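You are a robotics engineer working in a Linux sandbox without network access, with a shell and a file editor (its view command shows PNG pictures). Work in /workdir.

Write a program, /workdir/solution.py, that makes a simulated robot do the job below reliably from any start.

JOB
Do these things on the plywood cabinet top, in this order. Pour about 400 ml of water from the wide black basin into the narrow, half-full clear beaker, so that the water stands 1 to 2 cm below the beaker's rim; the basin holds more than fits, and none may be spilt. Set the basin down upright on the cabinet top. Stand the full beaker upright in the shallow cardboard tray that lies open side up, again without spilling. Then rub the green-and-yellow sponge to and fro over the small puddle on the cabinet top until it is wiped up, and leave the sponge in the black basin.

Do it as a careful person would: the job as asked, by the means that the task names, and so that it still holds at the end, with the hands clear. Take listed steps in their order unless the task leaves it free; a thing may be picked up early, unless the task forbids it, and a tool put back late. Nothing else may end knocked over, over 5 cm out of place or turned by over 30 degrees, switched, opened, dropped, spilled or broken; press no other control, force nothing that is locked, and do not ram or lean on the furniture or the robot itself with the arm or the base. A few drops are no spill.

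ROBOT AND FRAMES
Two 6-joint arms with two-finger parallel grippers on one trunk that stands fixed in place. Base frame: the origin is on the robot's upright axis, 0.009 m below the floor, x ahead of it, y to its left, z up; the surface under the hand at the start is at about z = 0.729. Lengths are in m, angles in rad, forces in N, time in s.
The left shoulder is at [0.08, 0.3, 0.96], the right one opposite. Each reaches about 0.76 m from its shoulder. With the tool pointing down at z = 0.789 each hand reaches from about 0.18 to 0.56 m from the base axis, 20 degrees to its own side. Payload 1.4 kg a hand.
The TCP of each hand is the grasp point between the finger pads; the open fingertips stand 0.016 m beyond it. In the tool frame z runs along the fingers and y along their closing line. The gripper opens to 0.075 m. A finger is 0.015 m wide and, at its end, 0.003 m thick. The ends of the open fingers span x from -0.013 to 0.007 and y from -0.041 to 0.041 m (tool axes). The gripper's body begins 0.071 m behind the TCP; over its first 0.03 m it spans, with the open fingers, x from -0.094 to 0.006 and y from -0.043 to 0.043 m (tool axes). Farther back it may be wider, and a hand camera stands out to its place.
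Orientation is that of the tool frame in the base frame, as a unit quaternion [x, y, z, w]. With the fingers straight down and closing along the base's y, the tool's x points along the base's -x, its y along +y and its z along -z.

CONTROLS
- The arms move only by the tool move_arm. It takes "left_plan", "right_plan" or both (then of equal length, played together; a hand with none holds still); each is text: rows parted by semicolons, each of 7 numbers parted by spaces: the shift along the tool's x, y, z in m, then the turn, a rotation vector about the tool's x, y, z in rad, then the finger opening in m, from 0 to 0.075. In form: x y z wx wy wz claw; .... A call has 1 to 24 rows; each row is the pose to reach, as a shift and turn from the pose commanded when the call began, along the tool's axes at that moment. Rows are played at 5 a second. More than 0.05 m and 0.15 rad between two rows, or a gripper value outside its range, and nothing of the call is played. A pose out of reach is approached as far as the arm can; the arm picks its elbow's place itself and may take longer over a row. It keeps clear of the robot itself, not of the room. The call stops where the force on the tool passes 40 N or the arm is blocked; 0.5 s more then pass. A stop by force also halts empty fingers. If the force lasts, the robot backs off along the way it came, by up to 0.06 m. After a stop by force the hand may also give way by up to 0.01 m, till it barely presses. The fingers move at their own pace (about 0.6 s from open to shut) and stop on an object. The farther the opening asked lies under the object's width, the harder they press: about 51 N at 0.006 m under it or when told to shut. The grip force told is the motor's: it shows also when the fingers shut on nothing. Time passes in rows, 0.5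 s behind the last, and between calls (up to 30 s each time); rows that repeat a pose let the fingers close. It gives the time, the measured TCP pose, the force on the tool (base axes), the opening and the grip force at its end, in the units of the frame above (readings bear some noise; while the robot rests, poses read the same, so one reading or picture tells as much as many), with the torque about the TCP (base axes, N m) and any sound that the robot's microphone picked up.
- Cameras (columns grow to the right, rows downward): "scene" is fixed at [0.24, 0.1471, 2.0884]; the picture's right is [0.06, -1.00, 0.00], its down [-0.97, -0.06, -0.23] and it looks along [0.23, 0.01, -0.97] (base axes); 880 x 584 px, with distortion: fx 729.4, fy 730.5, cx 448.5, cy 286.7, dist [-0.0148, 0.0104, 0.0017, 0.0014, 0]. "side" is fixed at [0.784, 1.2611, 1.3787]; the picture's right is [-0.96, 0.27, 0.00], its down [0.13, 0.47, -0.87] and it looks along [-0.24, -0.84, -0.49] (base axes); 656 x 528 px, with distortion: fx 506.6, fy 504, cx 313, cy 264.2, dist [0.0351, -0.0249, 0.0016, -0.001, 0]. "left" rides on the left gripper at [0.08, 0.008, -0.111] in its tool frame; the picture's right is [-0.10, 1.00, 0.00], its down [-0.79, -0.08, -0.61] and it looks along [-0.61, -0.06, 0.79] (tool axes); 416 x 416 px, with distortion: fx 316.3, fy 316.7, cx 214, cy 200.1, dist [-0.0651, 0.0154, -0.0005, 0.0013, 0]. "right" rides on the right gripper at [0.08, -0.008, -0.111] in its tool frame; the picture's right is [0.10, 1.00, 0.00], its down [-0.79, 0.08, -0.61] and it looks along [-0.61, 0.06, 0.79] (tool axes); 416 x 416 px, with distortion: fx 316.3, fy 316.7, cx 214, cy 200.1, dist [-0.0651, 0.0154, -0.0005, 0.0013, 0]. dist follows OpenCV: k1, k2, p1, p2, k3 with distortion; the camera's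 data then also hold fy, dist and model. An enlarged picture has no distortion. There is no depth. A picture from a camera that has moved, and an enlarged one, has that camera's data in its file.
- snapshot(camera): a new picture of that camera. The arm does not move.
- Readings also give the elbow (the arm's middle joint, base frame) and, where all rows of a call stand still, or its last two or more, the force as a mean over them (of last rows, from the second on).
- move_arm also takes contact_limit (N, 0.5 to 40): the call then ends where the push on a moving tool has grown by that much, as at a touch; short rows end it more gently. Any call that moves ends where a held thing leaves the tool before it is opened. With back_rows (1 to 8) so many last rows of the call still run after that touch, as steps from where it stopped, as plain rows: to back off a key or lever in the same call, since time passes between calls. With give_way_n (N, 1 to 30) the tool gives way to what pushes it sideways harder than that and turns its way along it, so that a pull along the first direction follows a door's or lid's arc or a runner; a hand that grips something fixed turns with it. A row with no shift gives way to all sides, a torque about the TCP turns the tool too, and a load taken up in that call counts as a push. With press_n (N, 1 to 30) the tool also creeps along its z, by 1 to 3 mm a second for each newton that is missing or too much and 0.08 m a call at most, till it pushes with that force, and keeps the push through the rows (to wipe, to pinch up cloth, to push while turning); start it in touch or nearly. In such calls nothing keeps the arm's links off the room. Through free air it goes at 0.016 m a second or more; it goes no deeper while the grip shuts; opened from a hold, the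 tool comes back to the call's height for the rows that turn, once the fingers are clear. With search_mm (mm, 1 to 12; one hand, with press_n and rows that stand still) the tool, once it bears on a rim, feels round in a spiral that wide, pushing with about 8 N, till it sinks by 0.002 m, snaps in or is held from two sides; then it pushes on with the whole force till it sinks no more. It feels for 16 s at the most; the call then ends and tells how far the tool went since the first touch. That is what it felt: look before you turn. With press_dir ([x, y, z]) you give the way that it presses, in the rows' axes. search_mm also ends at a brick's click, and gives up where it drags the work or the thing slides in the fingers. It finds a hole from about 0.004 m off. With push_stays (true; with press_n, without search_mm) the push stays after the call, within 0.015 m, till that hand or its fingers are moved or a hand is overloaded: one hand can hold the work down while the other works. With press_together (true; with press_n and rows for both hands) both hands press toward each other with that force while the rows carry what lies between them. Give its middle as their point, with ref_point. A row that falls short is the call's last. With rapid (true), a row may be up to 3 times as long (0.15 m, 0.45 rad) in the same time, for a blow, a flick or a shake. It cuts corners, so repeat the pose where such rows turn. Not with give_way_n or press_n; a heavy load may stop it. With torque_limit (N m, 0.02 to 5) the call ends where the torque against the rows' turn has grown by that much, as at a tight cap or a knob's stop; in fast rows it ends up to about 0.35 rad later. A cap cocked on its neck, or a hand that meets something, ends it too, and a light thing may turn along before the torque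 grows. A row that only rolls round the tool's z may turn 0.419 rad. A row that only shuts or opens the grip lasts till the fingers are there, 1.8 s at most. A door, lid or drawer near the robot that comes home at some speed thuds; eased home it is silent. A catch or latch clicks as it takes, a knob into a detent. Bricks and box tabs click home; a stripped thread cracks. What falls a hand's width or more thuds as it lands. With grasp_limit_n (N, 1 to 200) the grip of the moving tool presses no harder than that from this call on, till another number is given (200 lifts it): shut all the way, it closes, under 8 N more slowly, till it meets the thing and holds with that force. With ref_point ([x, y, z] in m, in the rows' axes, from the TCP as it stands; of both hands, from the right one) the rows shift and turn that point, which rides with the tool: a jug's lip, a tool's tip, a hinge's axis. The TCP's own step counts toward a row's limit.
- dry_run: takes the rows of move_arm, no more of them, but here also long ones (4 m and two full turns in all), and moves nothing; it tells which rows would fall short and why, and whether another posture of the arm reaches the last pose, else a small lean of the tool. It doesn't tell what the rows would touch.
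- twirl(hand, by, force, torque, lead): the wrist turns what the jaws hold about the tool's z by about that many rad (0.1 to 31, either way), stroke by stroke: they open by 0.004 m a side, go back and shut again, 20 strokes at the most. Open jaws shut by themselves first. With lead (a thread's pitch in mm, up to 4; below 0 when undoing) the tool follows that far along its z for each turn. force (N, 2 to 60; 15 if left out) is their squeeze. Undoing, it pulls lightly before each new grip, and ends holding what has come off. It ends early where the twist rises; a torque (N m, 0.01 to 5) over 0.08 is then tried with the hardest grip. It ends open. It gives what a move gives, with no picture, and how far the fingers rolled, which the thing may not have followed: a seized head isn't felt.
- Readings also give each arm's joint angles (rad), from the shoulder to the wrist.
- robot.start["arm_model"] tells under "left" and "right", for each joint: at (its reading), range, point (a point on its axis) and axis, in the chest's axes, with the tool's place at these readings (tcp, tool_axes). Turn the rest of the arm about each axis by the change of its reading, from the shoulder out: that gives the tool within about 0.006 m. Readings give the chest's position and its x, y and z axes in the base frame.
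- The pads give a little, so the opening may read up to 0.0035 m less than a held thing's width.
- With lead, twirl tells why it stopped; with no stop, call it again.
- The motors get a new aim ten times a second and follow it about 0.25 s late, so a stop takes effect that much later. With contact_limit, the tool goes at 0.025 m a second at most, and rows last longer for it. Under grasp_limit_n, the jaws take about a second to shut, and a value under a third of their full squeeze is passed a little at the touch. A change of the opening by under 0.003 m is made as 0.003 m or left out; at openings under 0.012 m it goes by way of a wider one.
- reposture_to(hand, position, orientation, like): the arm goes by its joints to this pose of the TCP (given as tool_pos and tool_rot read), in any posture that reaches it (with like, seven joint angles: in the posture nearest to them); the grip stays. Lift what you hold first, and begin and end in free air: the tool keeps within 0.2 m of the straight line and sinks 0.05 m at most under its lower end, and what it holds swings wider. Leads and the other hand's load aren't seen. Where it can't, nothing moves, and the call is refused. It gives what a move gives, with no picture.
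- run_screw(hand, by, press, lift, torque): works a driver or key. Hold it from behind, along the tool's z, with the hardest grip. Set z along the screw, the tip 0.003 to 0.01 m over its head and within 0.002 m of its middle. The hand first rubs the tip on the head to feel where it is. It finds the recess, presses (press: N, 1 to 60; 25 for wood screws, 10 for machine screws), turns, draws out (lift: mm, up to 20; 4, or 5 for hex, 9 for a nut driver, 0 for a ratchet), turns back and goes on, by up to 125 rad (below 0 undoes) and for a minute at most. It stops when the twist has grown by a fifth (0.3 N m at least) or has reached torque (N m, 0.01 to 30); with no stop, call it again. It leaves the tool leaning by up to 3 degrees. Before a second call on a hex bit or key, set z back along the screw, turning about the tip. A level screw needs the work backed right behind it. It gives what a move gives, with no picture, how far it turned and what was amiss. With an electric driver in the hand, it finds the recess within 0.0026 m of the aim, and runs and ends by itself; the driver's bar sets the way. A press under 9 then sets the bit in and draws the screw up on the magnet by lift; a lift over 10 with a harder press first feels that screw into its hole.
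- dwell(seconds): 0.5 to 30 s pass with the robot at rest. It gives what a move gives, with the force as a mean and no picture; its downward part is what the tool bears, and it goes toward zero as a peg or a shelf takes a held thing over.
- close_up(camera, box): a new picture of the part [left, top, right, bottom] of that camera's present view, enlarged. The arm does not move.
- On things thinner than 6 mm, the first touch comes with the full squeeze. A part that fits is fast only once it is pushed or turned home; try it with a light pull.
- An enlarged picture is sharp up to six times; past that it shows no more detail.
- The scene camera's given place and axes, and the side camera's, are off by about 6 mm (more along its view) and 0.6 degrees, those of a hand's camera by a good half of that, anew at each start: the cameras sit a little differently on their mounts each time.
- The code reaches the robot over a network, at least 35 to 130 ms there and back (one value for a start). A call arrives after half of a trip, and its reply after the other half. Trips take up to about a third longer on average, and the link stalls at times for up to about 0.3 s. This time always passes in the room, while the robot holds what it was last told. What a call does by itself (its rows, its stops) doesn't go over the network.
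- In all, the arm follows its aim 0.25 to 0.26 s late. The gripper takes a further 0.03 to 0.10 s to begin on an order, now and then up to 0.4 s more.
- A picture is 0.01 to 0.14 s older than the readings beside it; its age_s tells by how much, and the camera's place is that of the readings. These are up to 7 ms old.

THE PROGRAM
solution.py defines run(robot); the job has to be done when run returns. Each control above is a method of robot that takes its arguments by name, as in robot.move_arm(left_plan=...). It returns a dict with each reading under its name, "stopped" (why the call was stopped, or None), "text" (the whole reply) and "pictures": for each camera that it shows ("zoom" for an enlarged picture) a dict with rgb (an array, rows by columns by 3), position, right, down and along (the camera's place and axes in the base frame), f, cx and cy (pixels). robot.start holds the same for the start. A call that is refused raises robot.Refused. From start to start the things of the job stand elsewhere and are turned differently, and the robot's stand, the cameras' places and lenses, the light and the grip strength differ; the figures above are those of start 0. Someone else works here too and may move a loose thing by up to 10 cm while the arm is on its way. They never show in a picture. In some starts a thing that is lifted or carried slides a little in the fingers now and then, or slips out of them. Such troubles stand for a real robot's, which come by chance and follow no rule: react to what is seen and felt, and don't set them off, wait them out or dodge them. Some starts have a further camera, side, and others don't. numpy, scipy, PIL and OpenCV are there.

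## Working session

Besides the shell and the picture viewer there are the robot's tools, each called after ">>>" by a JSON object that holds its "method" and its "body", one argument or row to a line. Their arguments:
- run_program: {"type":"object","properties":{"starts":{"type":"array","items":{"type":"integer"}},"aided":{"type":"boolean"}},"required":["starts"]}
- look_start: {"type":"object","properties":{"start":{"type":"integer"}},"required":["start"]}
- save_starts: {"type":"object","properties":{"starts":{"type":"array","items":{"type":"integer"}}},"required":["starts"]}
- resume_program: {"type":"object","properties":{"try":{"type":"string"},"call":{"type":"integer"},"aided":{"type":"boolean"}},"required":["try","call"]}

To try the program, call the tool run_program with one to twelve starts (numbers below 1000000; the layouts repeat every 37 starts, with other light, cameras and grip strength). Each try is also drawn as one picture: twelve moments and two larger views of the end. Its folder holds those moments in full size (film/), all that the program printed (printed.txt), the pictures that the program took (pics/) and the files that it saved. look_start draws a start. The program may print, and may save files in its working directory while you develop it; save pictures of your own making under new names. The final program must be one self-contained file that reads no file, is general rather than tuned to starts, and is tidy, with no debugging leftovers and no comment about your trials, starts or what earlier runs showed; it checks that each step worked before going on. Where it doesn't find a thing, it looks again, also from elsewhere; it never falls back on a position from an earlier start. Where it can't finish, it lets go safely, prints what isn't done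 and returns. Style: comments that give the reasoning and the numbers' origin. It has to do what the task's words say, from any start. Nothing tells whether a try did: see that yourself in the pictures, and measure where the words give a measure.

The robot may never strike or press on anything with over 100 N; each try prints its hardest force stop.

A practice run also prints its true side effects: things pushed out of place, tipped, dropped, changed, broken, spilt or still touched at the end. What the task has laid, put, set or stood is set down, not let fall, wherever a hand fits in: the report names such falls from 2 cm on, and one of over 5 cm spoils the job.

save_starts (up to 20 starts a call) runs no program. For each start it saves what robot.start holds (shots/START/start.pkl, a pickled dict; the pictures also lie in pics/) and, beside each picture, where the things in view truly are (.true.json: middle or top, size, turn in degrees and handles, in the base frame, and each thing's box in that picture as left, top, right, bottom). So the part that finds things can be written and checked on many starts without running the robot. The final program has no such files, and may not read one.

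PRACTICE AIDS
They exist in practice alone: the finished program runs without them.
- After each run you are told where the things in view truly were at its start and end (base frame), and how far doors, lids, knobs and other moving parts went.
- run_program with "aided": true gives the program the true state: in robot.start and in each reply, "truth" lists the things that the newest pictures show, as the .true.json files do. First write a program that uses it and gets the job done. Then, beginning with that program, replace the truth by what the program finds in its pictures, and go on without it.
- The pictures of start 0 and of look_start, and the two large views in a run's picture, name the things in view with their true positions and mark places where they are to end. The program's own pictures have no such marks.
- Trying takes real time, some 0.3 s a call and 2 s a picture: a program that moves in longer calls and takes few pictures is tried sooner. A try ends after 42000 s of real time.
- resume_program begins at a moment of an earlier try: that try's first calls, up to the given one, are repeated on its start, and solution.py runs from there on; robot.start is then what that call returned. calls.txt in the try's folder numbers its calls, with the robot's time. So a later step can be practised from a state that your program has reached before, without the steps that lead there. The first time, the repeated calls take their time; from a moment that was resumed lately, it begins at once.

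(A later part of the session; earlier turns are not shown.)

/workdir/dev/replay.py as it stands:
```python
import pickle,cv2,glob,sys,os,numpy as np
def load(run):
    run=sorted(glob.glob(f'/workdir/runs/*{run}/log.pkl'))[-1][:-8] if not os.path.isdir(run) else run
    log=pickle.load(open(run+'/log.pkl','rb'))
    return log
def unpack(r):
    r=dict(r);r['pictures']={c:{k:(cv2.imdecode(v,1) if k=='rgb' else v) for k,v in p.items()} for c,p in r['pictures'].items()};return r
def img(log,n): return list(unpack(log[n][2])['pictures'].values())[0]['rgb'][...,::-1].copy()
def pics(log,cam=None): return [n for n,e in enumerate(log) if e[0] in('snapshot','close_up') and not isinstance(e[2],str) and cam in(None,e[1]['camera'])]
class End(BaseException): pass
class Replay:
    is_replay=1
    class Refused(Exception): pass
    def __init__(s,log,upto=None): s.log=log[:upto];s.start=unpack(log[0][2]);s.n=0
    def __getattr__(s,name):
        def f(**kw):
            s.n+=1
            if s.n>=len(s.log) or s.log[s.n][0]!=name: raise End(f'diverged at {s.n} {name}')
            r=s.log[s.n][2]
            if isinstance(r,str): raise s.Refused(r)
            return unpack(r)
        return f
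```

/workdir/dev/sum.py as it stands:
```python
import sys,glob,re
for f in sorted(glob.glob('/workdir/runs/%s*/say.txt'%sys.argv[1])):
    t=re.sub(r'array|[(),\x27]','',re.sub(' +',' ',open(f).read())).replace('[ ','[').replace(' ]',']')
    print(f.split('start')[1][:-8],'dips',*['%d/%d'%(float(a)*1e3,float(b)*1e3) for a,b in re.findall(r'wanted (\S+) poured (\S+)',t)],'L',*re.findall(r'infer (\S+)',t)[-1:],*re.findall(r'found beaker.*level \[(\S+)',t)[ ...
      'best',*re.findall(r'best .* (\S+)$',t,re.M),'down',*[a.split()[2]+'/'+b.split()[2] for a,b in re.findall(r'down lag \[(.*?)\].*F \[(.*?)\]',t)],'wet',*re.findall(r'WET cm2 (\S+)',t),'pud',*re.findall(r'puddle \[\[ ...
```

>>> {"method": "run_program", "body": {
  "starts": [22,24,25,26,27,28,1,6,9],
  "aided": true
}}

```text
start 22: the program ran to its end; ended at 283 s after 184 calls; force stops 0; side effects: none; picture: runs/020_start22/film.png
truly, at the start (base frame, m): black plastic basin middle [0.629, 0.21, 0.764], turned 110.0 degrees; milky plastic beaker middle [0.53, -0.003, 0.78], turned 115.0 degrees; plywood cabinet top top [0.704, 0.288, 0.71], turned -85.0 degrees; hollow top [0.693, -0.267, 0.714], turned 63.0 degrees; sponge middle [0.464, 0.237, 0.727]; near left corner tab middle [0.336, 0.299, 0.721], turned to 0.0 degrees (shut 92.0, open 0.0); near left corner tab middle [0.337, 0.297, 0.716], turned to -0.0 degrees (shut 92.0, open 0.0); near left corner tab middle [0.335, 0.297, 0.714], turned to -0.0 degrees (shut 92.0, open 0.0); near left corner tab middle [0.332, 0.3, 0.711], turned to 0.0 degrees (shut 92.0, open 0.0); far left corner tab middle [0.503, -0.285, 0.73], turned to 89.2 degrees (shut 92.0, open 0.0); left side wall middle [0.501, 0.321,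 0.721], turned to -8.5 degrees (shut 90.0, open 0.0); left side wall middle [0.502, 0.32, 0.716], turned to -0.0 degrees (shut 90.0, open 0.0); left side wall middle [0.501, 0.317, 0.714], turned to -0.0 degrees (shut 90.0, open 0.0); left side wall middle [0.497, 0.32, 0.711], turned to -0.0 degrees (shut 90.0, open 0.0); near end wall middle [0.315, 0.424, 0.721], turned to -8.5 degrees (shut 90.0, open 0.0); near end wall middle [0.315, 0.421, 0.716], turned to 0.0 degrees (shut 90.0, open 0.0)
truly, at the end (base frame, m): black plastic basin middle [0.632, 0.209, 0.764], turned 110.0 degrees; milky plastic beaker middle [0.66, -0.251, 0.784], turned 55.0 degrees; plywood cabinet top top [0.704, 0.288, 0.71], turned -85.0 degrees; sponge middle [0.638, 0.203, 0.731]; near right corner tab middle [0.3, 0.549, 0.721], turned to 0.0 degrees (shut 92.0, open 0.0); near right corner tab middle [0.299, 0.546, 0.716], turned to -0.0 degrees (shut 92.0, open 0.0); near right corner tab middle [0.299, 0.55, 0.711], turned to 0.0 degrees (shut 92.0, open 0.0); near end wall middle [0.315, 0.424, 0.721], turned to -8.5 degrees (shut 90.0, open 0.0); near left corner tab middle [0.287, 0.633, 0.731], turned to 0.0 degrees (shut 92.0, open 0.0); near left corner tab middle [0.287, 0.628, 0.727], turned to -0.0 degrees (shut 92.0, open 0.0); near end wall middle [0.315, 0.421, 0.716], turned to 0.0 degrees (shut 90.0, open 0.0); near end wall middle [0.316, 0.422, 0.714], turned to 0.0 degrees (shut 90.0, open 0.0); near left corner tab middle [0.278, 0.64, 0.725], turned to -0.0 degrees (shut 92.0, open 0.0); near end wall middle [0.313, 0.425, 0.711], turned to 0.0 degrees (shut 90.0, open 0.0); near left corner tab middle [0.277, 0.637, 0.72], turned to 0.0 degrees (shut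 92.0, open 0.0); near left corner tab middle [0.275, 0.635, 0.714], turned to 0.0 degrees (shut 92.0, open 0.0)
truly, parts that move: near left corner tab turns from 92 (shut) to 0 (open) degrees: 0 at the start, 0 to 0 on the way, 0 at the end; near left corner tab turns from 92 (shut) to 0 (open) degrees: -0 at the start, -0 to -0 on the way, -0 at the end; near left corner tab turns from 92 (shut) to 0 (open) degrees: -0 at the start, -0 to -0 on the way, -0 at the end; near left corner tab turns from 92 (shut) to 0 (open) degrees: 0 at the start, 0 to 0 on the way, 0 at the end; far left corner tab turns from 92 (shut) to 0 (open) degrees: 89.2 at the start, -46 to 89.2 on the way, 89.2 at the end; left side wall turns from 90 (shut) to 0 (open) degrees: -8.5 at the start, -8.5 to -8.5 on the way, -8.5 at the end; left side wall turns from 90 (shut) to 0 (open) degrees: -0 at the start, -0 to -0 on the way, -0 at the end; left side wall turns from 90 (shut) to 0 (open) degrees: -0 at the start, -0 to -0 on the way, -0 at the end

start 24: the program ran to its end; ended at 310 s after 212 calls; force stops 0; side effects: none; picture: runs/020_start24/film.png
truly, at the start (base frame, m): black plastic basin middle [0.689, 0.113, 0.769], turned -99.0 degrees; milky plastic beaker middle [0.528, -0.075, 0.785], turned -95.0 degrees; plywood cabinet top top [0.748, 0.168, 0.715], turned -95.0 degrees; hollow top [0.479, -0.347, 0.718], turned -47.0 degrees; sponge middle [0.478, 0.161, 0.731]; left side wall middle [0.4, -0.262, 0.734], turned to 82.4 degrees (shut 90.0, open 0.0); near left corner tab middle [0.386, 0.239, 0.725], turned to 0.0 degrees (shut 92.0, open 0.0); near end wall middle [0.386, 0.365, 0.726], turned to -8.5 degrees (shut 90.0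, open 0.0); near end wall middle [0.385, 0.362, 0.721], turned to 0.0 degrees (shut 90.0, open 0.0); near left corner tab middle [0.387, 0.236, 0.721], turned to -0.0 degrees (shut 92.0, open 0.0); near end wall middle [0.386, 0.363, 0.718], turned to 0.0 degrees (shut 90.0, open 0.0); near left corner tab middle [0.385, 0.237, 0.718], turned to -0.0 degrees (shut 92.0, open 0.0); near left corner tab middle [0.382, 0.24, 0.716], turned to 0.0 degrees (shut 92.0, open 0.0); near end wall middle [0.383, 0.367, 0.716], turned to 0.0 degrees (shut 90.0, open 0.0); upturned empty lid middle [0.479, -0.347, 0.717], turned -47.0 degrees; near end wall middle [0.363, -0.455, 0.734], turned to 89.2 degrees (shut 90.0, open 0.0)
truly, at the end (base frame, m): black plastic basin middle [0.688, 0.113, 0.769], turned -99.0 degrees; milky plastic beaker middle [0.52, -0.308, 0.789], turned -119.0 degrees; plywood cabinet top top [0.748, 0.168, 0.715], turned -95.0 degrees; hollow top [0.479, -0.347, 0.718], turned -47.0 degrees; sponge middle [0.692, 0.105, 0.735]; near end wall middle [0.363, -0.455, 0.734], turned to 89.2 degrees (shut 90.0, open 0.0); near left corner tab middle [0.392, 0.576, 0.735], turned to 0.0 degrees (shut 92.0, open 0.0); near left corner tab middle [0.391, 0.571, 0.732], turned to -0.0 degrees (shut 92.0, open 0.0); near right corner tab middle [0.391, 0.491, 0.725], turned to 0.0 degrees (shut 92.0, open 0.0); near left corner tab middle [0.384, 0.584, 0.729], turned to -0.0 degrees (shut 92.0, open 0.0); near left corner tab middle [0.382, 0.581, 0.725], turned to 0.0 degrees (shut 92.0, open 0.0); near right corner tab middle [0.39, 0.489, 0.721], turned to -0.0 degrees (shut 92.0, open 0.0); near left corner tab middle [0.382, 0.583, 0.723], turned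 to 0.0 degrees (shut 92.0, open 0.0); near left corner tab middle [0.38, 0.58, 0.718], turned to 0.0 degrees (shut 92.0, open 0.0); near right corner tab middle [0.391, 0.492, 0.716], turned to 0.0 degrees (shut 92.0, open 0.0); near right corner tab middle [0.431, -0.532, 0.734], turned to 89.2 degrees (shut 92.0, open 0.0)
truly, parts that move: left side wall turns from 90 (shut) to 0 (open) degrees: 82.4 at the start, 82.4 to 82.4 on the way, 82.4 at the end; near left corner tab turns from 92 (shut) to 0 (open) degrees: 0 at the start, 0 to 0 on the way, 0 at the end; near end wall turns from 90 (shut) to 0 (open) degrees: -8.5 at the start, -8.5 to -8.5 on the way, -8.5 at the end; near end wall turns from 90 (shut) to 0 (open) degrees: 0 at the start, 0 to 0 on the way, 0 at the end; near left corner tab turns from 92 (shut) to 0 (open) degrees: -0 at the start, -0 to -0 on the way, -0 at the end; near end wall turns from 90 (shut) to 0 (open) degrees: 0 at the start, 0 to 0 on the way, 0 at the end; near left corner tab turns from 92 (shut) to 0 (open) degrees: -0 at the start, -0 to -0 on the way, -0 at the end; near left corner tab turns from 92 (shut) to 0 (open) degrees: 0 at the start, 0 to 0 on the way, 0 at the end
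Trouble in standing the beaker in the tray: the beaker has slipped out of the fingers.

start 25: the program ran to its end; ended at 265 s after 187 calls; force stops 0; side effects: none; picture: runs/020_start25/film.png
truly, at the start (base frame, m): black plastic basin middle [0.66, 0.221, 0.781], turned 168.0 degrees; milky plastic beaker middle [0.538, -0.004, 0.798], turned 12.0 degrees; plywood cabinet top top [0.695, 0.291, 0.728], turned -84.0 degrees; hollow top [0.591, -0.258, 0.732], turned -89.0 degrees; sponge middle [0.444, 0.217, 0.744]; near end wall middle [0.432, -0.261, 0.748], turned to 89.2 degrees (shut 90.0, open 0.0); near right corner tab middle [0.432, -0.364, 0.746], turned to 89.2 degrees (shut 92.0, open 0.0); near left corner tab middle [0.327, 0.294, 0.738], turned to 0.0 degrees (shut 92.0, open 0.0); near left corner tab middle [0.328, 0.291, 0.733], turned to -0.0 degrees (shut 92.0, open 0.0); near left corner tab middle [0.323, 0.294, 0.729], turned to 0.0 degrees (shut 92.0, open 0.0); left side wall middle [0.491, 0.319, 0.738], turned to -8.5 degrees (shut 90.0, open 0.0); left side wall middle [0.492, 0.318, 0.733], turned to -0.0 degrees (shut 90.0, open 0.0); left side wall middle [0.491, 0.315, 0.731], turned to -0.0 degrees (shut 90.0, open 0.0); left side wall middle [0.488, 0.318, 0.729], turned to -0.0 degrees (shut 90.0, open 0.0); near left corner tab middle [0.428, -0.158, 0.75], turned to 89.2 degrees (shut 92.0, open 0.0); near end wall middle [0.303, 0.417, 0.738], turned to -8.5 degrees (shut 90.0, open 0.0)
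truly, at the end (base frame, m): black plastic basin middle [0.662, 0.224, 0.781], turned 170.0 degrees; milky plastic beaker middle [0.628, -0.242, 0.802], turned -16.0 degrees; plywood cabinet top top [0.695, 0.291, 0.728], turned -84.0 degrees; sponge middle [0.669, 0.222, 0.748]; near right corner tab middle [0.286, 0.542, 0.738], turned to 0.0 degrees (shut 92.0, open 0.0); near right corner tab middle [0.285, 0.54, 0.733], turned to -0.0 degrees (shut 92.0, open 0.0); near right corner tab middle [0.285, 0.544, 0.729], turned to 0.0 degrees (shut 92.0, open 0.0); near left corner tab middle [0.271, 0.626, 0.748], turned to 0.0 degrees (shut 92.0, open 0.0); near end wall middle [0.303, 0.417, 0.738], turned to -8.5 degrees (shut 90.0, open 0.0); near left corner tab middle [0.261, 0.633, 0.742], turned to -0.0 degrees (shut 92.0, open 0.0); near end wall middle [0.303, 0.415, 0.733], turned to 0.0 degrees (shut 90.0, open 0.0); near end wall middle [0.301, 0.418, 0.729], turned to 0.0 degrees (shut 90.0, open 0.0); right side wall middle [0.45, 0.571, 0.738], turned to -8.5 degrees (shut 90.0, open 0.0); right side wall middle [0.448, 0.57, 0.733], turned to -0.0 degrees (shut 90.0, open 0.0); right side wall middle [0.452, 0.568, 0.731], turned to -0.0 degrees (shut 90.0, open 0.0); right side wall middle [0.449, 0.571, 0.729], turned to -0.0 degrees (shut 90.0, open 0.0)
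truly, parts that move: near end wall turns from 90 (shut) to 0 (open) degrees: 89.2 at the start, 89.2 to 89.2 on the way, 89.2 at the end; near right corner tab turns from 92 (shut) to 0 (open) degrees: 89.2 at the start, -0 to 89.2 on the way, 89.2 at the end; near left corner tab turns from 92 (shut) to 0 (open) degrees: 0 at the start, 0 to 0 on the way, 0 at the end; near left corner tab turns from 92 (shut) to 0 (open) degrees: -0 at the start, -0 to -0 on the way, -0 at the end; near left corner tab turns from 92 (shut) to 0 (open) degrees: 0 at the start, 0 to 0 on the way, 0 at the end; left side wall turns from 90 (shut) to 0 (open) degrees: -8.5 at the start, -8.5 to -8.5 on the way, -8.5 at the end; left side wall turns from 90 (shut) to 0 (open) degrees: -0 at the start, -0 to -0 on the way, -0 at the end; left side wall turns from 90 (shut) to 0 (open) degrees: -0 at the start, -0 to -0 on the way, -0 at the end

start 26: the program ran to its end; ended at 274 s after 187 calls; force stops 0; side effects: none; picture: runs/020_start26/film.png
truly, at the start (base frame, m): black plastic basin middle [0.586, 0.193, 0.771], turned 85.0 degrees; milky plastic beaker middle [0.474, 0.007, 0.788], turned 11.0 degrees; plywood cabinet top top [0.671, 0.275, 0.718], turned -89.0 degrees; hollow top [0.395, -0.26, 0.721], turned -114.0 degrees; sponge middle [0.353, 0.231, 0.734]; right side wall middle [0.347, -0.366, 0.736], turned to 82.4 degrees (shut 90.0, open 0.0); upturned empty lid middle [0.395, -0.26, 0.719], turned -114.0 degrees; left side wall middle [0.47, 0.322, 0.728], turned to -8.5 degrees (shut 90.0, open 0.0); left side wall middle [0.471, 0.321, 0.723], turned to -0.0 degrees (shut 90.0, open 0.0); left side wall middle [0.47, 0.318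, 0.721], turned to -0.0 degrees (shut 90.0, open 0.0); near left corner tab middle [0.304, 0.311, 0.728], turned to 0.0 degrees (shut 92.0, open 0.0); far end wall middle [0.539, -0.326, 0.738], turned to 89.2 degrees (shut 90.0, open 0.0); left side wall middle [0.443, -0.154, 0.737], turned to 82.4 degrees (shut 90.0, open 0.0); far right corner tab middle [0.499, -0.42, 0.738], turned to 89.2 degrees (shut 92.0, open 0.0); flat tray blank middle [0.461, 0.449, 0.725], turned 94.0 degrees; near end wall middle [0.292, 0.436, 0.728], turned to -8.5 degrees (shut 90.0, open 0.0)
truly, at the end (base frame, m): black plastic basin middle [0.594, 0.196, 0.771], turned 89.0 degrees; milky plastic beaker middle [0.44, -0.243, 0.791], turned -22.0 degrees; plywood cabinet top top [0.671, 0.275, 0.718], turned -89.0 degrees; hollow top [0.395, -0.26, 0.721], turned -114.0 degrees; sponge middle [0.601, 0.202, 0.738]; near right corner tab middle [0.285, 0.562, 0.728], turned to 0.0 degrees (shut 92.0, open 0.0); near right corner tab middle [0.284, 0.56, 0.723], turned to -0.0 degrees (shut 92.0, open 0.0); near end wall middle [0.292, 0.436, 0.728], turned to -8.5 degrees (shut 90.0, open 0.0); near right corner tab middle [0.285, 0.564, 0.719], turned to 0.0 degrees (shut 92.0, open 0.0); near end wall middle [0.291, 0.434, 0.723], turned to 0.0 degrees (shut 90.0, open 0.0); near end wall middle [0.289, 0.438, 0.719], turned to 0.0 degrees (shut 90.0, open 0.0); near left corner tab middle [0.278, 0.647, 0.738], turned to 0.0 degrees (shut 92.0, open 0.0); near left corner tab middle [0.269, 0.655, 0.732], turned to -0.0 degrees (shut 92.0, open 0.0); right side wall middle [0.347, -0.366, 0.736], turned to 82.4 degrees (shut 90.0, open 0.0); near left corner tab middle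 [0.304, 0.311, 0.728], turned to 0.0 degrees (shut 92.0, open 0.0); right side wall middle [0.451, 0.576, 0.728], turned to -8.5 degrees (shut 90.0, open 0.0)
truly, parts that move: right side wall turns from 90 (shut) to 0 (open) degrees: 82.4 at the start, 82.4 to 89.5 on the way, 82.4 at the end; left side wall turns from 90 (shut) to 0 (open) degrees: -8.5 at the start, -8.5 to -8.5 on the way, -8.5 at the end; left side wall turns from 90 (shut) to 0 (open) degrees: -0 at the start, -0 to -0 on the way, -0 at the end; left side wall turns from 90 (shut) to 0 (open) degrees: -0 at the start, -0 to -0 on the way, -0 at the end; near left corner tab turns from 92 (shut) to 0 (open) degrees: 0 at the start, 0 to 89.2 on the way, 89.2 at the end; far end wall turns from 90 (shut) to 0 (open) degrees: 89.2 at the start, 89.2 to 89.2 on the way, 89.2 at the end; left side wall turns from 90 (shut) to 0 (open) degrees: 82.4 at the start, 82.4 to 82.4 on the way, 82.4 at the end; far right corner tab turns from 92 (shut) to 0 (open) degrees: 89.2 at the start, 89.2 to 89.2 on the way, 89.2 at the end

start 27: the program ran to its end; ended at 517 s after 346 calls; force stops 0; side effects: spilled 79 ml or g; open lid was pushed out of place; sponge was laid on the spill, not wiped over it; something was spilt; picture: runs/020_start27/film.png
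truly, at the start (base frame, m): black plastic basin middle [0.661, 0.201, 0.77], turned -73.0 degrees; milky plastic beaker middle [0.509, -0.006, 0.787], turned -153.0 degrees; plywood cabinet top top [0.692, 0.288, 0.717], turned -84.0 degrees; hollow top [0.659, -0.22, 0.721], turned -83.0 degrees; sponge middle [0.398, 0.207, 0.733]; near left corner tab middle [0.323, 0.291, 0.727], turned to 0.0 degrees (shut 92.0, open 0.0); near left corner tab middle [0.325, 0.289, 0.722], turned to -0.0 degrees (shut 92.0, open 0.0); near left corner tab middle [0.323, 0.289, 0.72], turned to -0.0 degrees (shut 92.0, open 0.0); left side wall middle [0.488, 0.316, 0.727], turned to -8.5 degrees (shut 90.0, open 0.0); near left corner tab middle [0.32, 0.292, 0.718], turned to 0.0 degrees (shut 92.0, open 0.0); left side wall middle [0.489, 0.316, 0.722], turned to -0.0 degrees (shut 90.0, open 0.0); left side wall middle [0.488, 0.312, 0.72], turned to -0.0 degrees (shut 90.0, open 0.0); left side wall middle [0.485, 0.315, 0.718], turned to -0.0 degrees (shut 90.0, open 0.0); near right corner tab middle [0.512, -0.342, 0.737], turned to 89.2 degrees (shut 92.0, open 0.0); near end wall middle [0.502, -0.24, 0.737], turned to 89.2 degrees (shut 90.0, open 0.0); near end wall middle [0.3, 0.415, 0.727], turned to -8.5 degrees (shut 90.0, open 0.0)
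truly, at the end (base frame, m): black plastic basin middle [0.664, 0.201, 0.77], turned -74.0 degrees; milky plastic beaker middle [0.669, -0.303, 0.79], turned -136.0 degrees; plywood cabinet top top [0.692, 0.288, 0.717], turned -84.0 degrees; hollow top [0.632, -0.374, 0.718], turned -52.0 degrees; sponge middle [0.398, 0.207, 0.733]; near right corner tab middle [0.282, 0.539, 0.727], turned to 0.0 degrees (shut 92.0, open 0.0); near right corner tab middle [0.281, 0.537, 0.722], turned to -0.0 degrees (shut 92.0, open 0.0); near left corner tab middle [0.267, 0.623, 0.737], turned to 0.0 degrees (shut 92.0, open 0.0); near left corner tab middle [0.267, 0.619, 0.733], turned to -0.0 degrees (shut 92.0, open 0.0); near end wall middle [0.3, 0.415, 0.727], turned to -8.5 degrees (shut 90.0, open 0.0); near left corner tab middle [0.262, 0.621, 0.729], turned to -0.0 degrees (shut 92.0, open 0.0); near left corner tab middle [0.258, 0.63, 0.731], turned to -0.0 degrees (shut 92.0, open 0.0); near end wall middle [0.3, 0.412, 0.722], turned to 0.0 degrees (shut 90.0, open 0.0); near left corner tab middle [0.256, 0.627, 0.727], turned to 0.0 degrees (shut 92.0, open 0.0); near end wall middle [0.301, 0.413, 0.72], turned to 0.0 degrees (shut 90.0, open 0.0); near end wall middle [0.297, 0.416, 0.718], turned to 0.0 degrees (shut 90.0, open 0.0)
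truly, parts that move: near left corner tab turns from 92 (shut) to 0 (open) degrees: 0 at the start, 0 to 0 on the way, 0 at the end; near left corner tab turns from 92 (shut) to 0 (open) degrees: -0 at the start, -0 to -0 on the way, -0 at the end; near left corner tab turns from 92 (shut) to 0 (open) degrees: -0 at the start, -0 to -0 on the way, -0 at the end; left side wall turns from 90 (shut) to 0 (open) degrees: -8.5 at the start, -8.5 to -8.5 on the way, -8.5 at the end; near left corner tab turns from 92 (shut) to 0 (open) degrees: 0 at the start, 0 to 0 on the way, 0 at the end; left side wall turns from 90 (shut) to 0 (open) degrees: -0 at the start, -0 to -0 on the way, -0 at the end; left side wall turns from 90 (shut) to 0 (open) degrees: -0 at the start, -0 to -0 on the way, -0 at the end; left side wall turns from 90 (shut) to 0 (open) degrees: -0 at the start, -0 to -0 on the way, -0 at the end
Trouble in standing the beaker in the tray: the beaker has slipped out of the fingers.
Trouble in wiping up the puddle: the puddle is not to be seen.
Trouble in wiping up the puddle: the puddle is not to be seen.
Trouble in wiping up the puddle: the puddle is not to be seen.
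Trouble in wiping up the puddle: the puddle is not to be seen.
Trouble in wiping up the puddle: the puddle is not to be seen.
Not done: wiping up the puddle, leaving the sponge in the basin.

start 28: the program ran to its end; ended at 269 s after 187 calls; force stops 0; side effects: none; picture: runs/020_start28/film.png
truly, at the start (base frame, m): black plastic basin middle [0.697, 0.143, 0.776], turned -91.0 degrees; milky plastic beaker middle [0.47, -0.021, 0.792], turned -139.0 degrees; plywood cabinet top top [0.711, 0.225, 0.722], turned -95.0 degrees; hollow top [0.616, -0.316, 0.726], turned -99.0 degrees; sponge middle [0.419, 0.228, 0.738]; near end wall middle [0.459, -0.293, 0.742], turned to 89.2 degrees (shut 90.0, open 0.0); near left corner tab middle [0.35, 0.299, 0.732], turned to 0.0 degrees (shut 92.0, open 0.0); near left corner tab middle [0.351, 0.297, 0.728], turned to -0.0 degrees (shut 92.0, open 0.0); near left corner tab middle [0.349, 0.297, 0.725], turned to -0.0 degrees (shut 92.0, open 0.0); near left corner tab middle [0.347, 0.301, 0.723], turned to 0.0 degrees (shut 92.0, open 0.0); near right corner tab middle [0.442, -0.394, 0.74], turned to 89.2 degrees (shut 92.0, open 0.0); left side wall middle [0.517, 0.292, 0.733], turned to -8.5 degrees (shut 90.0, open 0.0); near left corner tab middle [0.472, -0.19, 0.744], turned to 89.2 degrees (shut 92.0, open 0.0); left side wall middle [0.518, 0.291, 0.728], turned to -0.0 degrees (shut 90.0, open 0.0); left side wall middle [0.513, 0.292, 0.723], turned to -0.0 degrees (shut 90.0, open 0.0); left side wall middle [0.516, 0.288, 0.725], turned to -0.0 degrees (shut 90.0, open 0.0)
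truly, at the end (base frame, m): black plastic basin middle [0.694, 0.141, 0.776], turned -89.0 degrees; milky plastic beaker middle [0.617, -0.315, 0.796], turned -175.0 degrees; plywood cabinet top top [0.711, 0.225, 0.722], turned -95.0 degrees; sponge middle [0.698, 0.144, 0.742]; near right corner tab middle [0.358, 0.551, 0.732], turned to 0.0 degrees (shut 92.0, open 0.0); near right corner tab middle [0.357, 0.549, 0.728], turned to -0.0 degrees (shut 92.0, open 0.0); near right corner tab middle [0.36, 0.549, 0.725], turned to -0.0 degrees (shut 92.0, open 0.0); near end wall middle [0.351, 0.425, 0.733], turned to -8.5 degrees (shut 90.0, open 0.0); near right corner tab middle [0.358, 0.553, 0.723], turned to 0.0 degrees (shut 92.0, open 0.0); near end wall middle [0.351, 0.423, 0.728], turned to 0.0 degrees (shut 90.0, open 0.0); near end wall middle [0.349, 0.427, 0.723], turned to 0.0 degrees (shut 90.0, open 0.0); near end wall middle [0.352, 0.423, 0.725], turned to 0.0 degrees (shut 90.0, open 0.0); near left corner tab middle [0.36, 0.636, 0.743], turned to 0.0 degrees (shut 92.0, open 0.0); near left corner tab middle [0.359, 0.632, 0.739], turned to -0.0 degrees (shut 92.0, open 0.0); near left corner tab middle [0.352, 0.645, 0.736], turned to -0.0 degrees (shut 92.0, open 0.0); near right corner tab middle [0.441, -0.394, 0.74], turned to 89.2 degrees (shut 92.0, open 0.0)
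truly, parts that move: near end wall turns from 90 (shut) to 0 (open) degrees: 89.2 at the start, 0 to 89.2 on the way, 0 at the end; near left corner tab turns from 92 (shut) to 0 (open) degrees: 0 at the start, 0 to 0 on the way, 0 at the end; near left corner tab turns from 92 (shut) to 0 (open) degrees: -0 at the start, -0 to -0 on the way, -0 at the end; near left corner tab turns from 92 (shut) to 0 (open) degrees: -0 at the start, -0 to -0 on the way, -0 at the end; near left corner tab turns from 92 (shut) to 0 (open) degrees: 0 at the start, 0 to 0 on the way, 0 at the end; near right corner tab turns from 92 (shut) to 0 (open) degrees: 89.2 at the start, 89.2 to 89.2 on the way, 89.2 at the end; left side wall turns from 90 (shut) to 0 (open) degrees: -8.5 at the start, -8.5 to -8.5 on the way, -8.5 at the end; near left corner tab turns from 92 (shut) to 0 (open) degrees: 89.2 at the start, 89.2 to 89.2 on the way, 89.2 at the end

start 1: the program ran to its end; ended at 279 s after 187 calls; force stops 0; side effects: none; picture: runs/020_start1/film.png
truly, at the start (base frame, m): black plastic basin middle [0.701, 0.21, 0.782], turned -9.0 degrees; milky plastic beaker middle [0.537, 0.01, 0.798], turned 119.0 degrees; plywood cabinet top top [0.728, 0.264, 0.728], turned -88.0 degrees; hollow top [0.577, -0.27, 0.732], turned 87.0 degrees; sponge middle [0.466, 0.211, 0.745]; far end wall middle [0.419, -0.262, 0.749], turned to 89.2 degrees (shut 90.0, open 0.0); near left corner tab middle [0.361, 0.296, 0.739], turned to 0.0 degrees (shut 92.0, open 0.0); far left corner tab middle [0.411, -0.364, 0.747], turned to 89.2 degrees (shut 92.0, open 0.0); near left corner tab middle [0.362, 0.293, 0.734], turned to -0.0 degrees (shut 92.0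, open 0.0); near left corner tab middle [0.36, 0.293, 0.732], turned to -0.0 degrees (shut 92.0, open 0.0); near left corner tab middle [0.357, 0.297, 0.729], turned to 0.0 degrees (shut 92.0, open 0.0); far right corner tab middle [0.422, -0.159, 0.751], turned to 89.2 degrees (shut 92.0, open 0.0); left side wall middle [0.527, 0.308, 0.739], turned to -8.5 degrees (shut 90.0, open 0.0); near end wall middle [0.347, 0.421, 0.739], turned to -8.5 degrees (shut 90.0, open 0.0); left side wall middle [0.528, 0.307, 0.734], turned to -0.0 degrees (shut 90.0, open 0.0); left side wall middle [0.523, 0.307, 0.729], turned to -0.0 degrees (shut 90.0, open 0.0)
truly, at the end (base frame, m): black plastic basin middle [0.695, 0.22, 0.782], turned -9.0 degrees; milky plastic beaker middle [0.614, -0.27, 0.802], turned 102.0 degrees; plywood cabinet top top [0.728, 0.264, 0.728], turned -88.0 degrees; hollow top [0.577, -0.27, 0.732], turned 87.0 degrees; sponge middle [0.693, 0.214, 0.749]; near right corner tab middle [0.339, 0.547, 0.739], turned to 0.0 degrees (shut 92.0, open 0.0); near left corner tab middle [0.33, 0.631, 0.749], turned to 0.0 degrees (shut 92.0, open 0.0); near left corner tab middle [0.33, 0.627, 0.745], turned to -0.0 degrees (shut 92.0, open 0.0); near end wall middle [0.347, 0.421, 0.739], turned to -8.5 degrees (shut 90.0, open 0.0); near left corner tab middle [0.321, 0.639, 0.743], turned to -0.0 degrees (shut 92.0, open 0.0); near end wall middle [0.347, 0.418, 0.734], turned to 0.0 degrees (shut 90.0, open 0.0); near end wall middle [0.344, 0.422, 0.729], turned to 0.0 degrees (shut 90.0, open 0.0); far left corner tab middle [0.411, -0.364, 0.747], turned to 89.2 degrees (shut 92.0, open 0.0); near left corner tab middle [0.361, 0.296, 0.739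], turned to 0.0 degrees (shut 92.0, open 0.0); near end wall middle [0.323, 0.756, 0.745], turned to -0.0 degrees (shut 90.0, open 0.0); near end wall middle [0.326, 0.761, 0.749], turned to -6.2 degrees (shut 90.0, open 0.0)
truly, parts that move: far end wall turns from 90 (shut) to 0 (open) degrees: 89.2 at the start, 0 to 89.2 on the way, 0 at the end; near left corner tab turns from 92 (shut) to 0 (open) degrees: 0 at the start, 0 to 0 on the way, 0 at the end; far left corner tab turns from 92 (shut) to 0 (open) degrees: 89.2 at the start, -46 to 89.2 on the way, 89.2 at the end; near left corner tab turns from 92 (shut) to 0 (open) degrees: -0 at the start, -0 to -0 on the way, -0 at the end; near left corner tab turns from 92 (shut) to 0 (open) degrees: -0 at the start, -0 to -0 on the way, -0 at the end; near left corner tab turns from 92 (shut) to 0 (open) degrees: 0 at the start, 0 to 0 on the way, 0 at the end; far right corner tab turns from 92 (shut) to 0 (open) degrees: 89.2 at the start, 89.2 to 89.2 on the way, 89.2 at the end; left side wall turns from 90 (shut) to 0 (open) degrees: -8.5 at the start, -8.5 to -8.5 on the way, -8.5 at the end

start 6: the program ran to its end; ended at 274 s after 184 calls; force stops 0; side effects: none; picture: runs/020_start6/film.png
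truly, at the start (base frame, m): black plastic basin middle [0.578, 0.175, 0.775], turned 96.0 degrees; milky plastic beaker middle [0.529, -0.05, 0.792], turned 43.0 degrees; plywood cabinet top top [0.703, 0.228, 0.722], turned -87.0 degrees; hollow top [0.558, -0.3, 0.725], turned -103.0 degrees; sponge middle [0.417, 0.175, 0.738]; near end wall middle [0.403, -0.265, 0.741], turned to 89.2 degrees (shut 90.0, open 0.0); near right corner tab middle [0.378, -0.365, 0.74], turned to 89.2 degrees (shut 92.0, open 0.0); near left corner tab middle [0.335, 0.252, 0.732], turned to 0.0 degrees (shut 92.0, open 0.0); near left corner tab middle [0.336, 0.249, 0.727], turned to -0.0 degrees (shut 92.0, open 0.0); near left corner tab middle [0.335, 0.249, 0.725], turned to -0.0 degrees (shut 92.0, open 0.0); near left corner tab middle [0.331, 0.253, 0.723], turned to 0.0 degrees (shut 92.0, open 0.0); left side wall middle [0.501, 0.268, 0.732], turned to -8.5 degrees (shut 90.0, open 0.0); near end wall middle [0.319, 0.377, 0.732], turned to -8.5 degrees (shut 90.0, open 0.0); near end wall middle [0.318, 0.374, 0.727], turned to 0.0 degrees (shut 90.0, open 0.0); left side wall middle [0.502, 0.267, 0.727], turned to -0.0 degrees (shut 90.0, open 0.0); left side wall middle [0.497, 0.267, 0.723], turned to -0.0 degrees (shut 90.0, open 0.0)
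truly, at the end (base frame, m): black plastic basin middle [0.581, 0.177, 0.775], turned 94.0 degrees; milky plastic beaker middle [0.615, -0.294, 0.796], turned 16.0 degrees; plywood cabinet top top [0.703, 0.228, 0.722], turned -87.0 degrees; hollow top [0.558, -0.3, 0.726], turned -103.0 degrees; sponge middle [0.579, 0.172, 0.742]; near left corner tab middle [0.297, 0.587, 0.742], turned to 0.0 degrees (shut 92.0, open 0.0); near right corner tab middle [0.308, 0.502, 0.732], turned to 0.0 degrees (shut 92.0, open 0.0); near left corner tab middle [0.297, 0.582, 0.738], turned to -0.0 degrees (shut 92.0, open 0.0); near right corner tab middle [0.307, 0.5, 0.727], turned to -0.0 degrees (shut 92.0, open 0.0); near left corner tab middle [0.288, 0.594, 0.736], turned to -0.0 degrees (shut 92.0, open 0.0); near right corner tab middle [0.307, 0.504, 0.723], turned to 0.0 degrees (shut 92.0, open 0.0); near end wall middle [0.319, 0.377, 0.732], turned to -8.5 degrees (shut 90.0, open 0.0); near end wall middle [0.318, 0.374, 0.727], turned to 0.0 degrees (shut 90.0, open 0.0); near end wall middle [0.287, 0.711, 0.738], turned to -0.0 degrees (shut 90.0, open 0.0); near end wall middle [0.29, 0.716, 0.742], turned to -6.2 degrees (shut 90.0, open 0.0); near end wall middle [0.283, 0.723, 0.736], turned to -0.0 degrees (shut 90.0, open 0.0)
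truly, parts that move: near end wall turns from 90 (shut) to 0 (open) degrees: 89.2 at the start, 89.2 to 89.2 on the way, 89.2 at the end; near right corner tab turns from 92 (shut) to 0 (open) degrees: 89.2 at the start, 0 to 89.2 on the way, 0 at the end; near left corner tab turns from 92 (shut) to 0 (open) degrees: 0 at the start, 0 to 0 on the way, 0 at the end; near left corner tab turns from 92 (shut) to 0 (open) degrees: -0 at the start, -0 to -0 on the way, -0 at the end; near left corner tab turns from 92 (shut) to 0 (open) degrees: -0 at the start, -0 to -0 on the way, -0 at the end; near left corner tab turns from 92 (shut) to 0 (open) degrees: 0 at the start, 0 to 0 on the way, 0 at the end; left side wall turns from 90 (shut) to 0 (open) degrees: -8.5 at the start, -8.5 to -8.5 on the way, -8.5 at the end; near end wall turns from 90 (shut) to 0 (open) degrees: -8.5 at the start, -8.5 to -8.5 on the way, -8.5 at the end

start 9: the program ran to its end; ended at 286 s after 187 calls; force stops 0; side effects: none; picture: runs/020_start9/film.png
truly, at the start (base frame, m): black plastic basin middle [0.655, 0.234, 0.773], turned -95.0 degrees; milky plastic beaker middle [0.547, 0.022, 0.79], turned 75.0 degrees; plywood cabinet top top [0.726, 0.307, 0.72], turned -86.0 degrees; hollow top [0.528, -0.236, 0.723], turned 86.0 degrees; sponge middle [0.408, 0.25, 0.736]; far left corner tab middle [0.36, -0.326, 0.738], turned to 89.2 degrees (shut 92.0, open 0.0); far end wall middle [0.37, -0.224, 0.738], turned to 89.2 degrees (shut 90.0, open 0.0); near left corner tab middle [0.357, 0.324, 0.73], turned to 0.0 degrees (shut 92.0, open 0.0); near left corner tab middle [0.359, 0.322, 0.725], turned to -0.0 degrees (shut 92.0, open 0.0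); near left corner tab middle [0.357, 0.322, 0.723], turned to -0.0 degrees (shut 92.0, open 0.0); left side wall middle [0.519, -0.351, 0.739], turned to 82.4 degrees (shut 90.0, open 0.0); left side wall middle [0.523, 0.343, 0.731], turned to -8.5 degrees (shut 90.0, open 0.0); left side wall middle [0.524, 0.342, 0.725], turned to -0.0 degrees (shut 90.0, open 0.0); left side wall middle [0.523, 0.339, 0.723], turned to -0.0 degrees (shut 90.0, open 0.0); left side wall middle [0.519, 0.342, 0.721], turned to -0.0 degrees (shut 90.0, open 0.0); upturned empty lid middle [0.528, -0.236, 0.722], turned 86.0 degrees
truly, at the end (base frame, m): black plastic basin middle [0.66, 0.237, 0.773], turned -92.0 degrees; milky plastic beaker middle [0.606, -0.207, 0.794], turned 65.0 degrees; plywood cabinet top top [0.726, 0.307, 0.72], turned -86.0 degrees; hollow top [0.528, -0.236, 0.723], turned 86.0 degrees; sponge middle [0.662, 0.234, 0.74]; near right corner tab middle [0.326, 0.574, 0.73], turned to 0.0 degrees (shut 92.0, open 0.0); near right corner tab middle [0.324, 0.571, 0.725], turned to -0.0 degrees (shut 92.0, open 0.0); near end wall middle [0.339, 0.448, 0.731], turned to -8.5 degrees (shut 90.0, open 0.0); near right corner tab middle [0.325, 0.575, 0.721], turned to 0.0 degrees (shut 92.0, open 0.0); near end wall middle [0.339, 0.446, 0.725], turned to 0.0 degrees (shut 90.0, open 0.0); near end wall middle [0.339, 0.447, 0.723], turned to 0.0 degrees (shut 90.0, open 0.0); near end wall middle [0.336, 0.45, 0.721], turned to 0.0 degrees (shut 90.0, open 0.0); near left corner tab middle [0.314, 0.658, 0.74], turned to 0.0 degrees (shut 92.0, open 0.0); near left corner tab middle [0.313, 0.653, 0.736], turned to -0.0 degrees (shut 92.0, open 0.0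); near left corner tab middle [0.304, 0.665, 0.734], turned to -0.0 degrees (shut 92.0, open 0.0); near left corner tab middle [0.303, 0.662, 0.73], turned to 0.0 degrees (shut 92.0, open 0.0)
truly, parts that move: far left corner tab turns from 92 (shut) to 0 (open) degrees: 89.2 at the start, -46 to 89.2 on the way, 89.2 at the end; far end wall turns from 90 (shut) to 0 (open) degrees: 89.2 at the start, -46 to 89.2 on the way, -46 at the end; near left corner tab turns from 92 (shut) to 0 (open) degrees: 0 at the start, 0 to 0 on the way, 0 at the end; near left corner tab turns from 92 (shut) to 0 (open) degrees: -0 at the start, -0 to -0 on the way, -0 at the end; near left corner tab turns from 92 (shut) to 0 (open) degrees: -0 at the start, -0 to -0 on the way, -0 at the end; left side wall turns from 90 (shut) to 0 (open) degrees: 82.4 at the start, 82.4 to 82.4 on the way, 82.4 at the end; left side wall turns from 90 (shut) to 0 (open) degrees: -8.5 at the start, -8.5 to -8.5 on the way, -8.5 at the end; left side wall turns from 90 (shut) to 0 (open) degrees: -0 at the start, -0 to -0 on the way, -0 at the end
```

```bash
cd /workdir/dev; python3 sum.py 020; cat calls.py; grep -n -A22 "carry the beaker" ../runs/020_start27/say.txt | cut -c1-220 | head -60;  grep -A8 "carry the beaker" ../runs/020_start24/say.txt | cut -c1-220 | head -12
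```

```text
1 dips 259/245 173/173 L 125.0 124.8 best 0.77 1.03 0.84 1.1 1.0 0.35 down 6.2/3.7 -2.6/1.7 wet 0.0 pud ('0.84', '0.22')
22 dips 260/229 187/176 L 123.8 126. best 0.78 1.06 0.82 1.1 1.0 0.5 down 1.7/2.2 1.3/3.7 wet 0.0 pud ('0.96', '0.29') STOPPED stopped in row 2 left ha
24 dips 257/248 164/151 L 123.5 123.5 best 0.78 1.04 0.78 0.79 1.1 1.0 0.36 down 0.4/3.3 0.9/3.3 wet 0.0 pud ('0.97', '0.29') STOPPED stopped in row 4 right h TROUBLE the beaker has slipped out of the fingers STOPPED stopped in row 2 left ha
25 dips 259/235 183/183 L 125.0 126. best 0.77 1.03 0.77 1.1 1.0 0.44 down 3.8/2.7 0.1/0.4 wet 0.0 pud ('0.97', '0.21')
26 dips 260/239 179/174 L 124.5 125.5 best 0.78 1.05 0.01 1.1 1.0 0.54 down 6.2/2.5 1.3/2.7 wet 0.0 pud ('0.98', '0.41')
27 dips 255/246 166/162 L 124.5 114. best 0.77 1.04 0.97 0.26 down 4.6/4.1 -0.4/-1.7 wet pud ('0.31', '0.3') STOPPED stopped in row 8 right h NOTE heard thud TROUBLE the beaker has slipped out of the fingers TROUBLE the puddle is not to be seen TROUBLE the puddle is not to be seen TROUBLE the puddle is not to be seen TROUBLE the puddle is not to be seen TROUBLE the puddle is not to be seen
28 dips 254/262 146/163 L 127.0 126.5 best 0.77 1.06 0.98 1.1 1.0 0.35 down 2.2/2.2 -1./1.3 wet 0.0 pud ('0.99', '0.33') STOPPED stopped in row 2 left ha
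6 dips 260/268 152/154 L 125.3 125.5 best 0.78 1.06 0.68 0.46 0.92 0.55 down 3.3/2.6 -0.4/3.2 wet 0.0 pud ('0.93', '0.25') STOPPED stopped in row 2 left ha
9 dips 252/219 187/178 L 124.0 124. best 0.78 1.03 0.25 1.1 1.0 0.37 down 6.7/2.7 -1.6/3. wet 0.0 pud ('0.96', '0.25') STOPPED stopped in row 2 left ha
from replay import *
log=load(sys.argv[1]);side=sys.argv[4] if len(sys.argv)>4 else 'left';name=sys.argv[5] if len(sys.argv)>5 else 'basin'
for n in range(int(sys.argv[2]),min(int(sys.argv[3])+1,len(log))):
    nm,kw,r=log[n];p=kw.get('left_plan') or kw.get('right_plan') or ''
    t=[(t['centre'],t.get('tilt'),t.get('yaw')) for t in r.get('truth') or [] if name in t['name']]
    print(n,nm[:5],list(kw)[0][:1],p.count(';')+1,r.get('clock'),'o',r.get(side+'_opening'),r.get(side+'_grip_force'),r.get(side+'_tool_pos'),r.get(side+'_wrist_force'),(r.get('stopped') or '')[:18],[r[k] for k in r if 'sound' in k or 'hear' in k] or '',t or '')
33:[115 163s] best carry the beaker 0.97
34-[115 163s] plan pitch 30 yaws [34, 0] spot [ 0.6229 -0.2252] False
35-[119 174s] stands beaker scene 0.74 [-0.1  0.1  0. ]
36-[122 178s] at lag [1.1 0.7 1.4] [-0.  -0.1  0. ] o 0.0449 F [1.7 0.1 1.4]
37-[123 178s] stands beaker scene 0.75 [-0.1  0.   0. ]
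38-[126 182s] at lag [-1.2 -1.7 -2.8] [-0.3  0.3 -0. ] o 0.0058 F [-1.3  0.3  0.8]
39-[130 190s] STOPPED stopped in row 8 (right hand): the held thing left the tool; the commanded pose is now the measured one
40-[130 190s] NOTE heard thud
41-[130 190s] TROUBLE the beaker has slipped out of the fingers
42-[141 198s] found basin [0.6639 0.2015] fit 0.89 0.94 level 21.0 ('err', array([-0.1,  0.5, -1.3]), 'tilt', 0.0, 0)
43-[142 198s] found beaker [ 0.4957 -0.1494] fit 0.67 0.66 level [114.5 709.4] ('err', array([-1.3, -2.4, -1.8]), 'tilt', 0.0, 0)
44-[142 198s] tray [ 0.628 -0.372] 0.56 [-4.  0.]
45:[142 198s] best carry the beaker 0.26
46-[142 198s] plan pitch 35 yaws [20, -32] spot [ 0.671  -0.3036] False
47-[146 208s] stands beaker scene 0.64 [-0.1  0.4  0. ]
48-[149 212s] at lag [-0.4 -0.2 -0.2] [-0.1  0.3  0. ] o 0.0452 F [-2.1  0.2  0.4]
49-[150 212s] stands beaker scene 0.66 [0. 0. 0.]
50-[153 216s] at lag [1.1 0.  0.6] [-0.  -0.2 -0.3] o 0.0058 F [-1.6  0.1  0.5]
51-[161 225s] tray2 [ 0.628 -0.376] 0.25 room 23.1
52-[165 233s] down lag [ 2.3 -2.9 -0.4] [ 0.6 -0.6 -1. ] o 0.0058 F [-11.7  -0.8  -1.7]
53-[175 243s] found basin [0.6639 0.2015] fit 0.89 0.94 level 21.0 ('err', array([-0.1,  0.5, -1.3]), 'tilt', 0.0, 0)
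54-[176 243s] found beaker [ 0.6696 -0.3092] fit 0.77 0.62 level [114.  667.9] ('err', array([ 0.6, -6.2, -4.8]), 'tilt', 0.0, 1)
55-[176 243s] tray [ 0.628 -0.376] 0.56 [-4. -2.]
56-[176 243s] puddle [([0.75, 0.44], 0.29), ([0.61, 0.06], 0.27)]
57-[180 243s] puddle [([0.75, 0.44], 0.29), ([0.61, 0.06], 0.25)]
58-[206 294s] puddle [([0.62, 0.06], 0.3), ([0.37, -0.32], 0.26)]
59-[206 294s] TROUBLE the puddle is not to be seen
60-[210 298s] puddle [([0.62, 0.06], 0.3), ([0.37, -0.32], 0.26)]
61-[214 298s] puddle [([0.75, 0.44], 0.28), ([0.61, 0.06], 0.26)]
62-[240 348s] puddle [([0.5, 0.21], 0.37), ([0.62, 0.06], 0.27)]
63-[240 348s] TROUBLE the puddle is not to be seen
64-[244 353s] puddle [([0.5, 0.21], 0.37), ([0.62, 0.06], 0.27)]
65-[248 353s] puddle [([0.75, 0.44], 0.29), ([0.61, 0.06], 0.27)]
66-[274 403s] puddle [([0.62, 0.06], 0.3), ([0.37, -0.32], 0.24)]
67-[274 403s] TROUBLE the puddle is not to be seen
[112 165s] best carry the beaker 0.78
[112 165s] plan pitch 30 yaws [27, -1] spot [ 0.5178 -0.3104] False
[116 176s] stands beaker scene 0.73 [-0.   0.1  0. ]
[119 180s] at lag [ 0.6  0.2 -0.2] [-0.  -0.  -0.1] o 0.045 F [-2.3 -0.9  0.4]
[120 180s] stands beaker scene 0.75 [-0.  0.  0.]
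[123 184s] at lag [-1.2 -0.2 -2.3] [-0.1  0.1  0.2] o 0.0068 F [1.3 0.5 0.4]
[125 189s] STOPPED stopped in row 4 (right hand): the held thing left the tool; the commanded pose is now the measured one
[125 189s] TROUBLE the beaker has slipped out of the fingers
[136 198s] found basin [0.6937 0.1161] fit 0.86 0.95 level 22.5 ('err', array([ 0.7,  2.1, -3.9]), 'tilt', 0.0, 0)
--
[137 198s] best carry the beaker 0.79
[137 198s] plan pitch 30 yaws [26, -1] spot [ 0.5178 -0.3104] False
```

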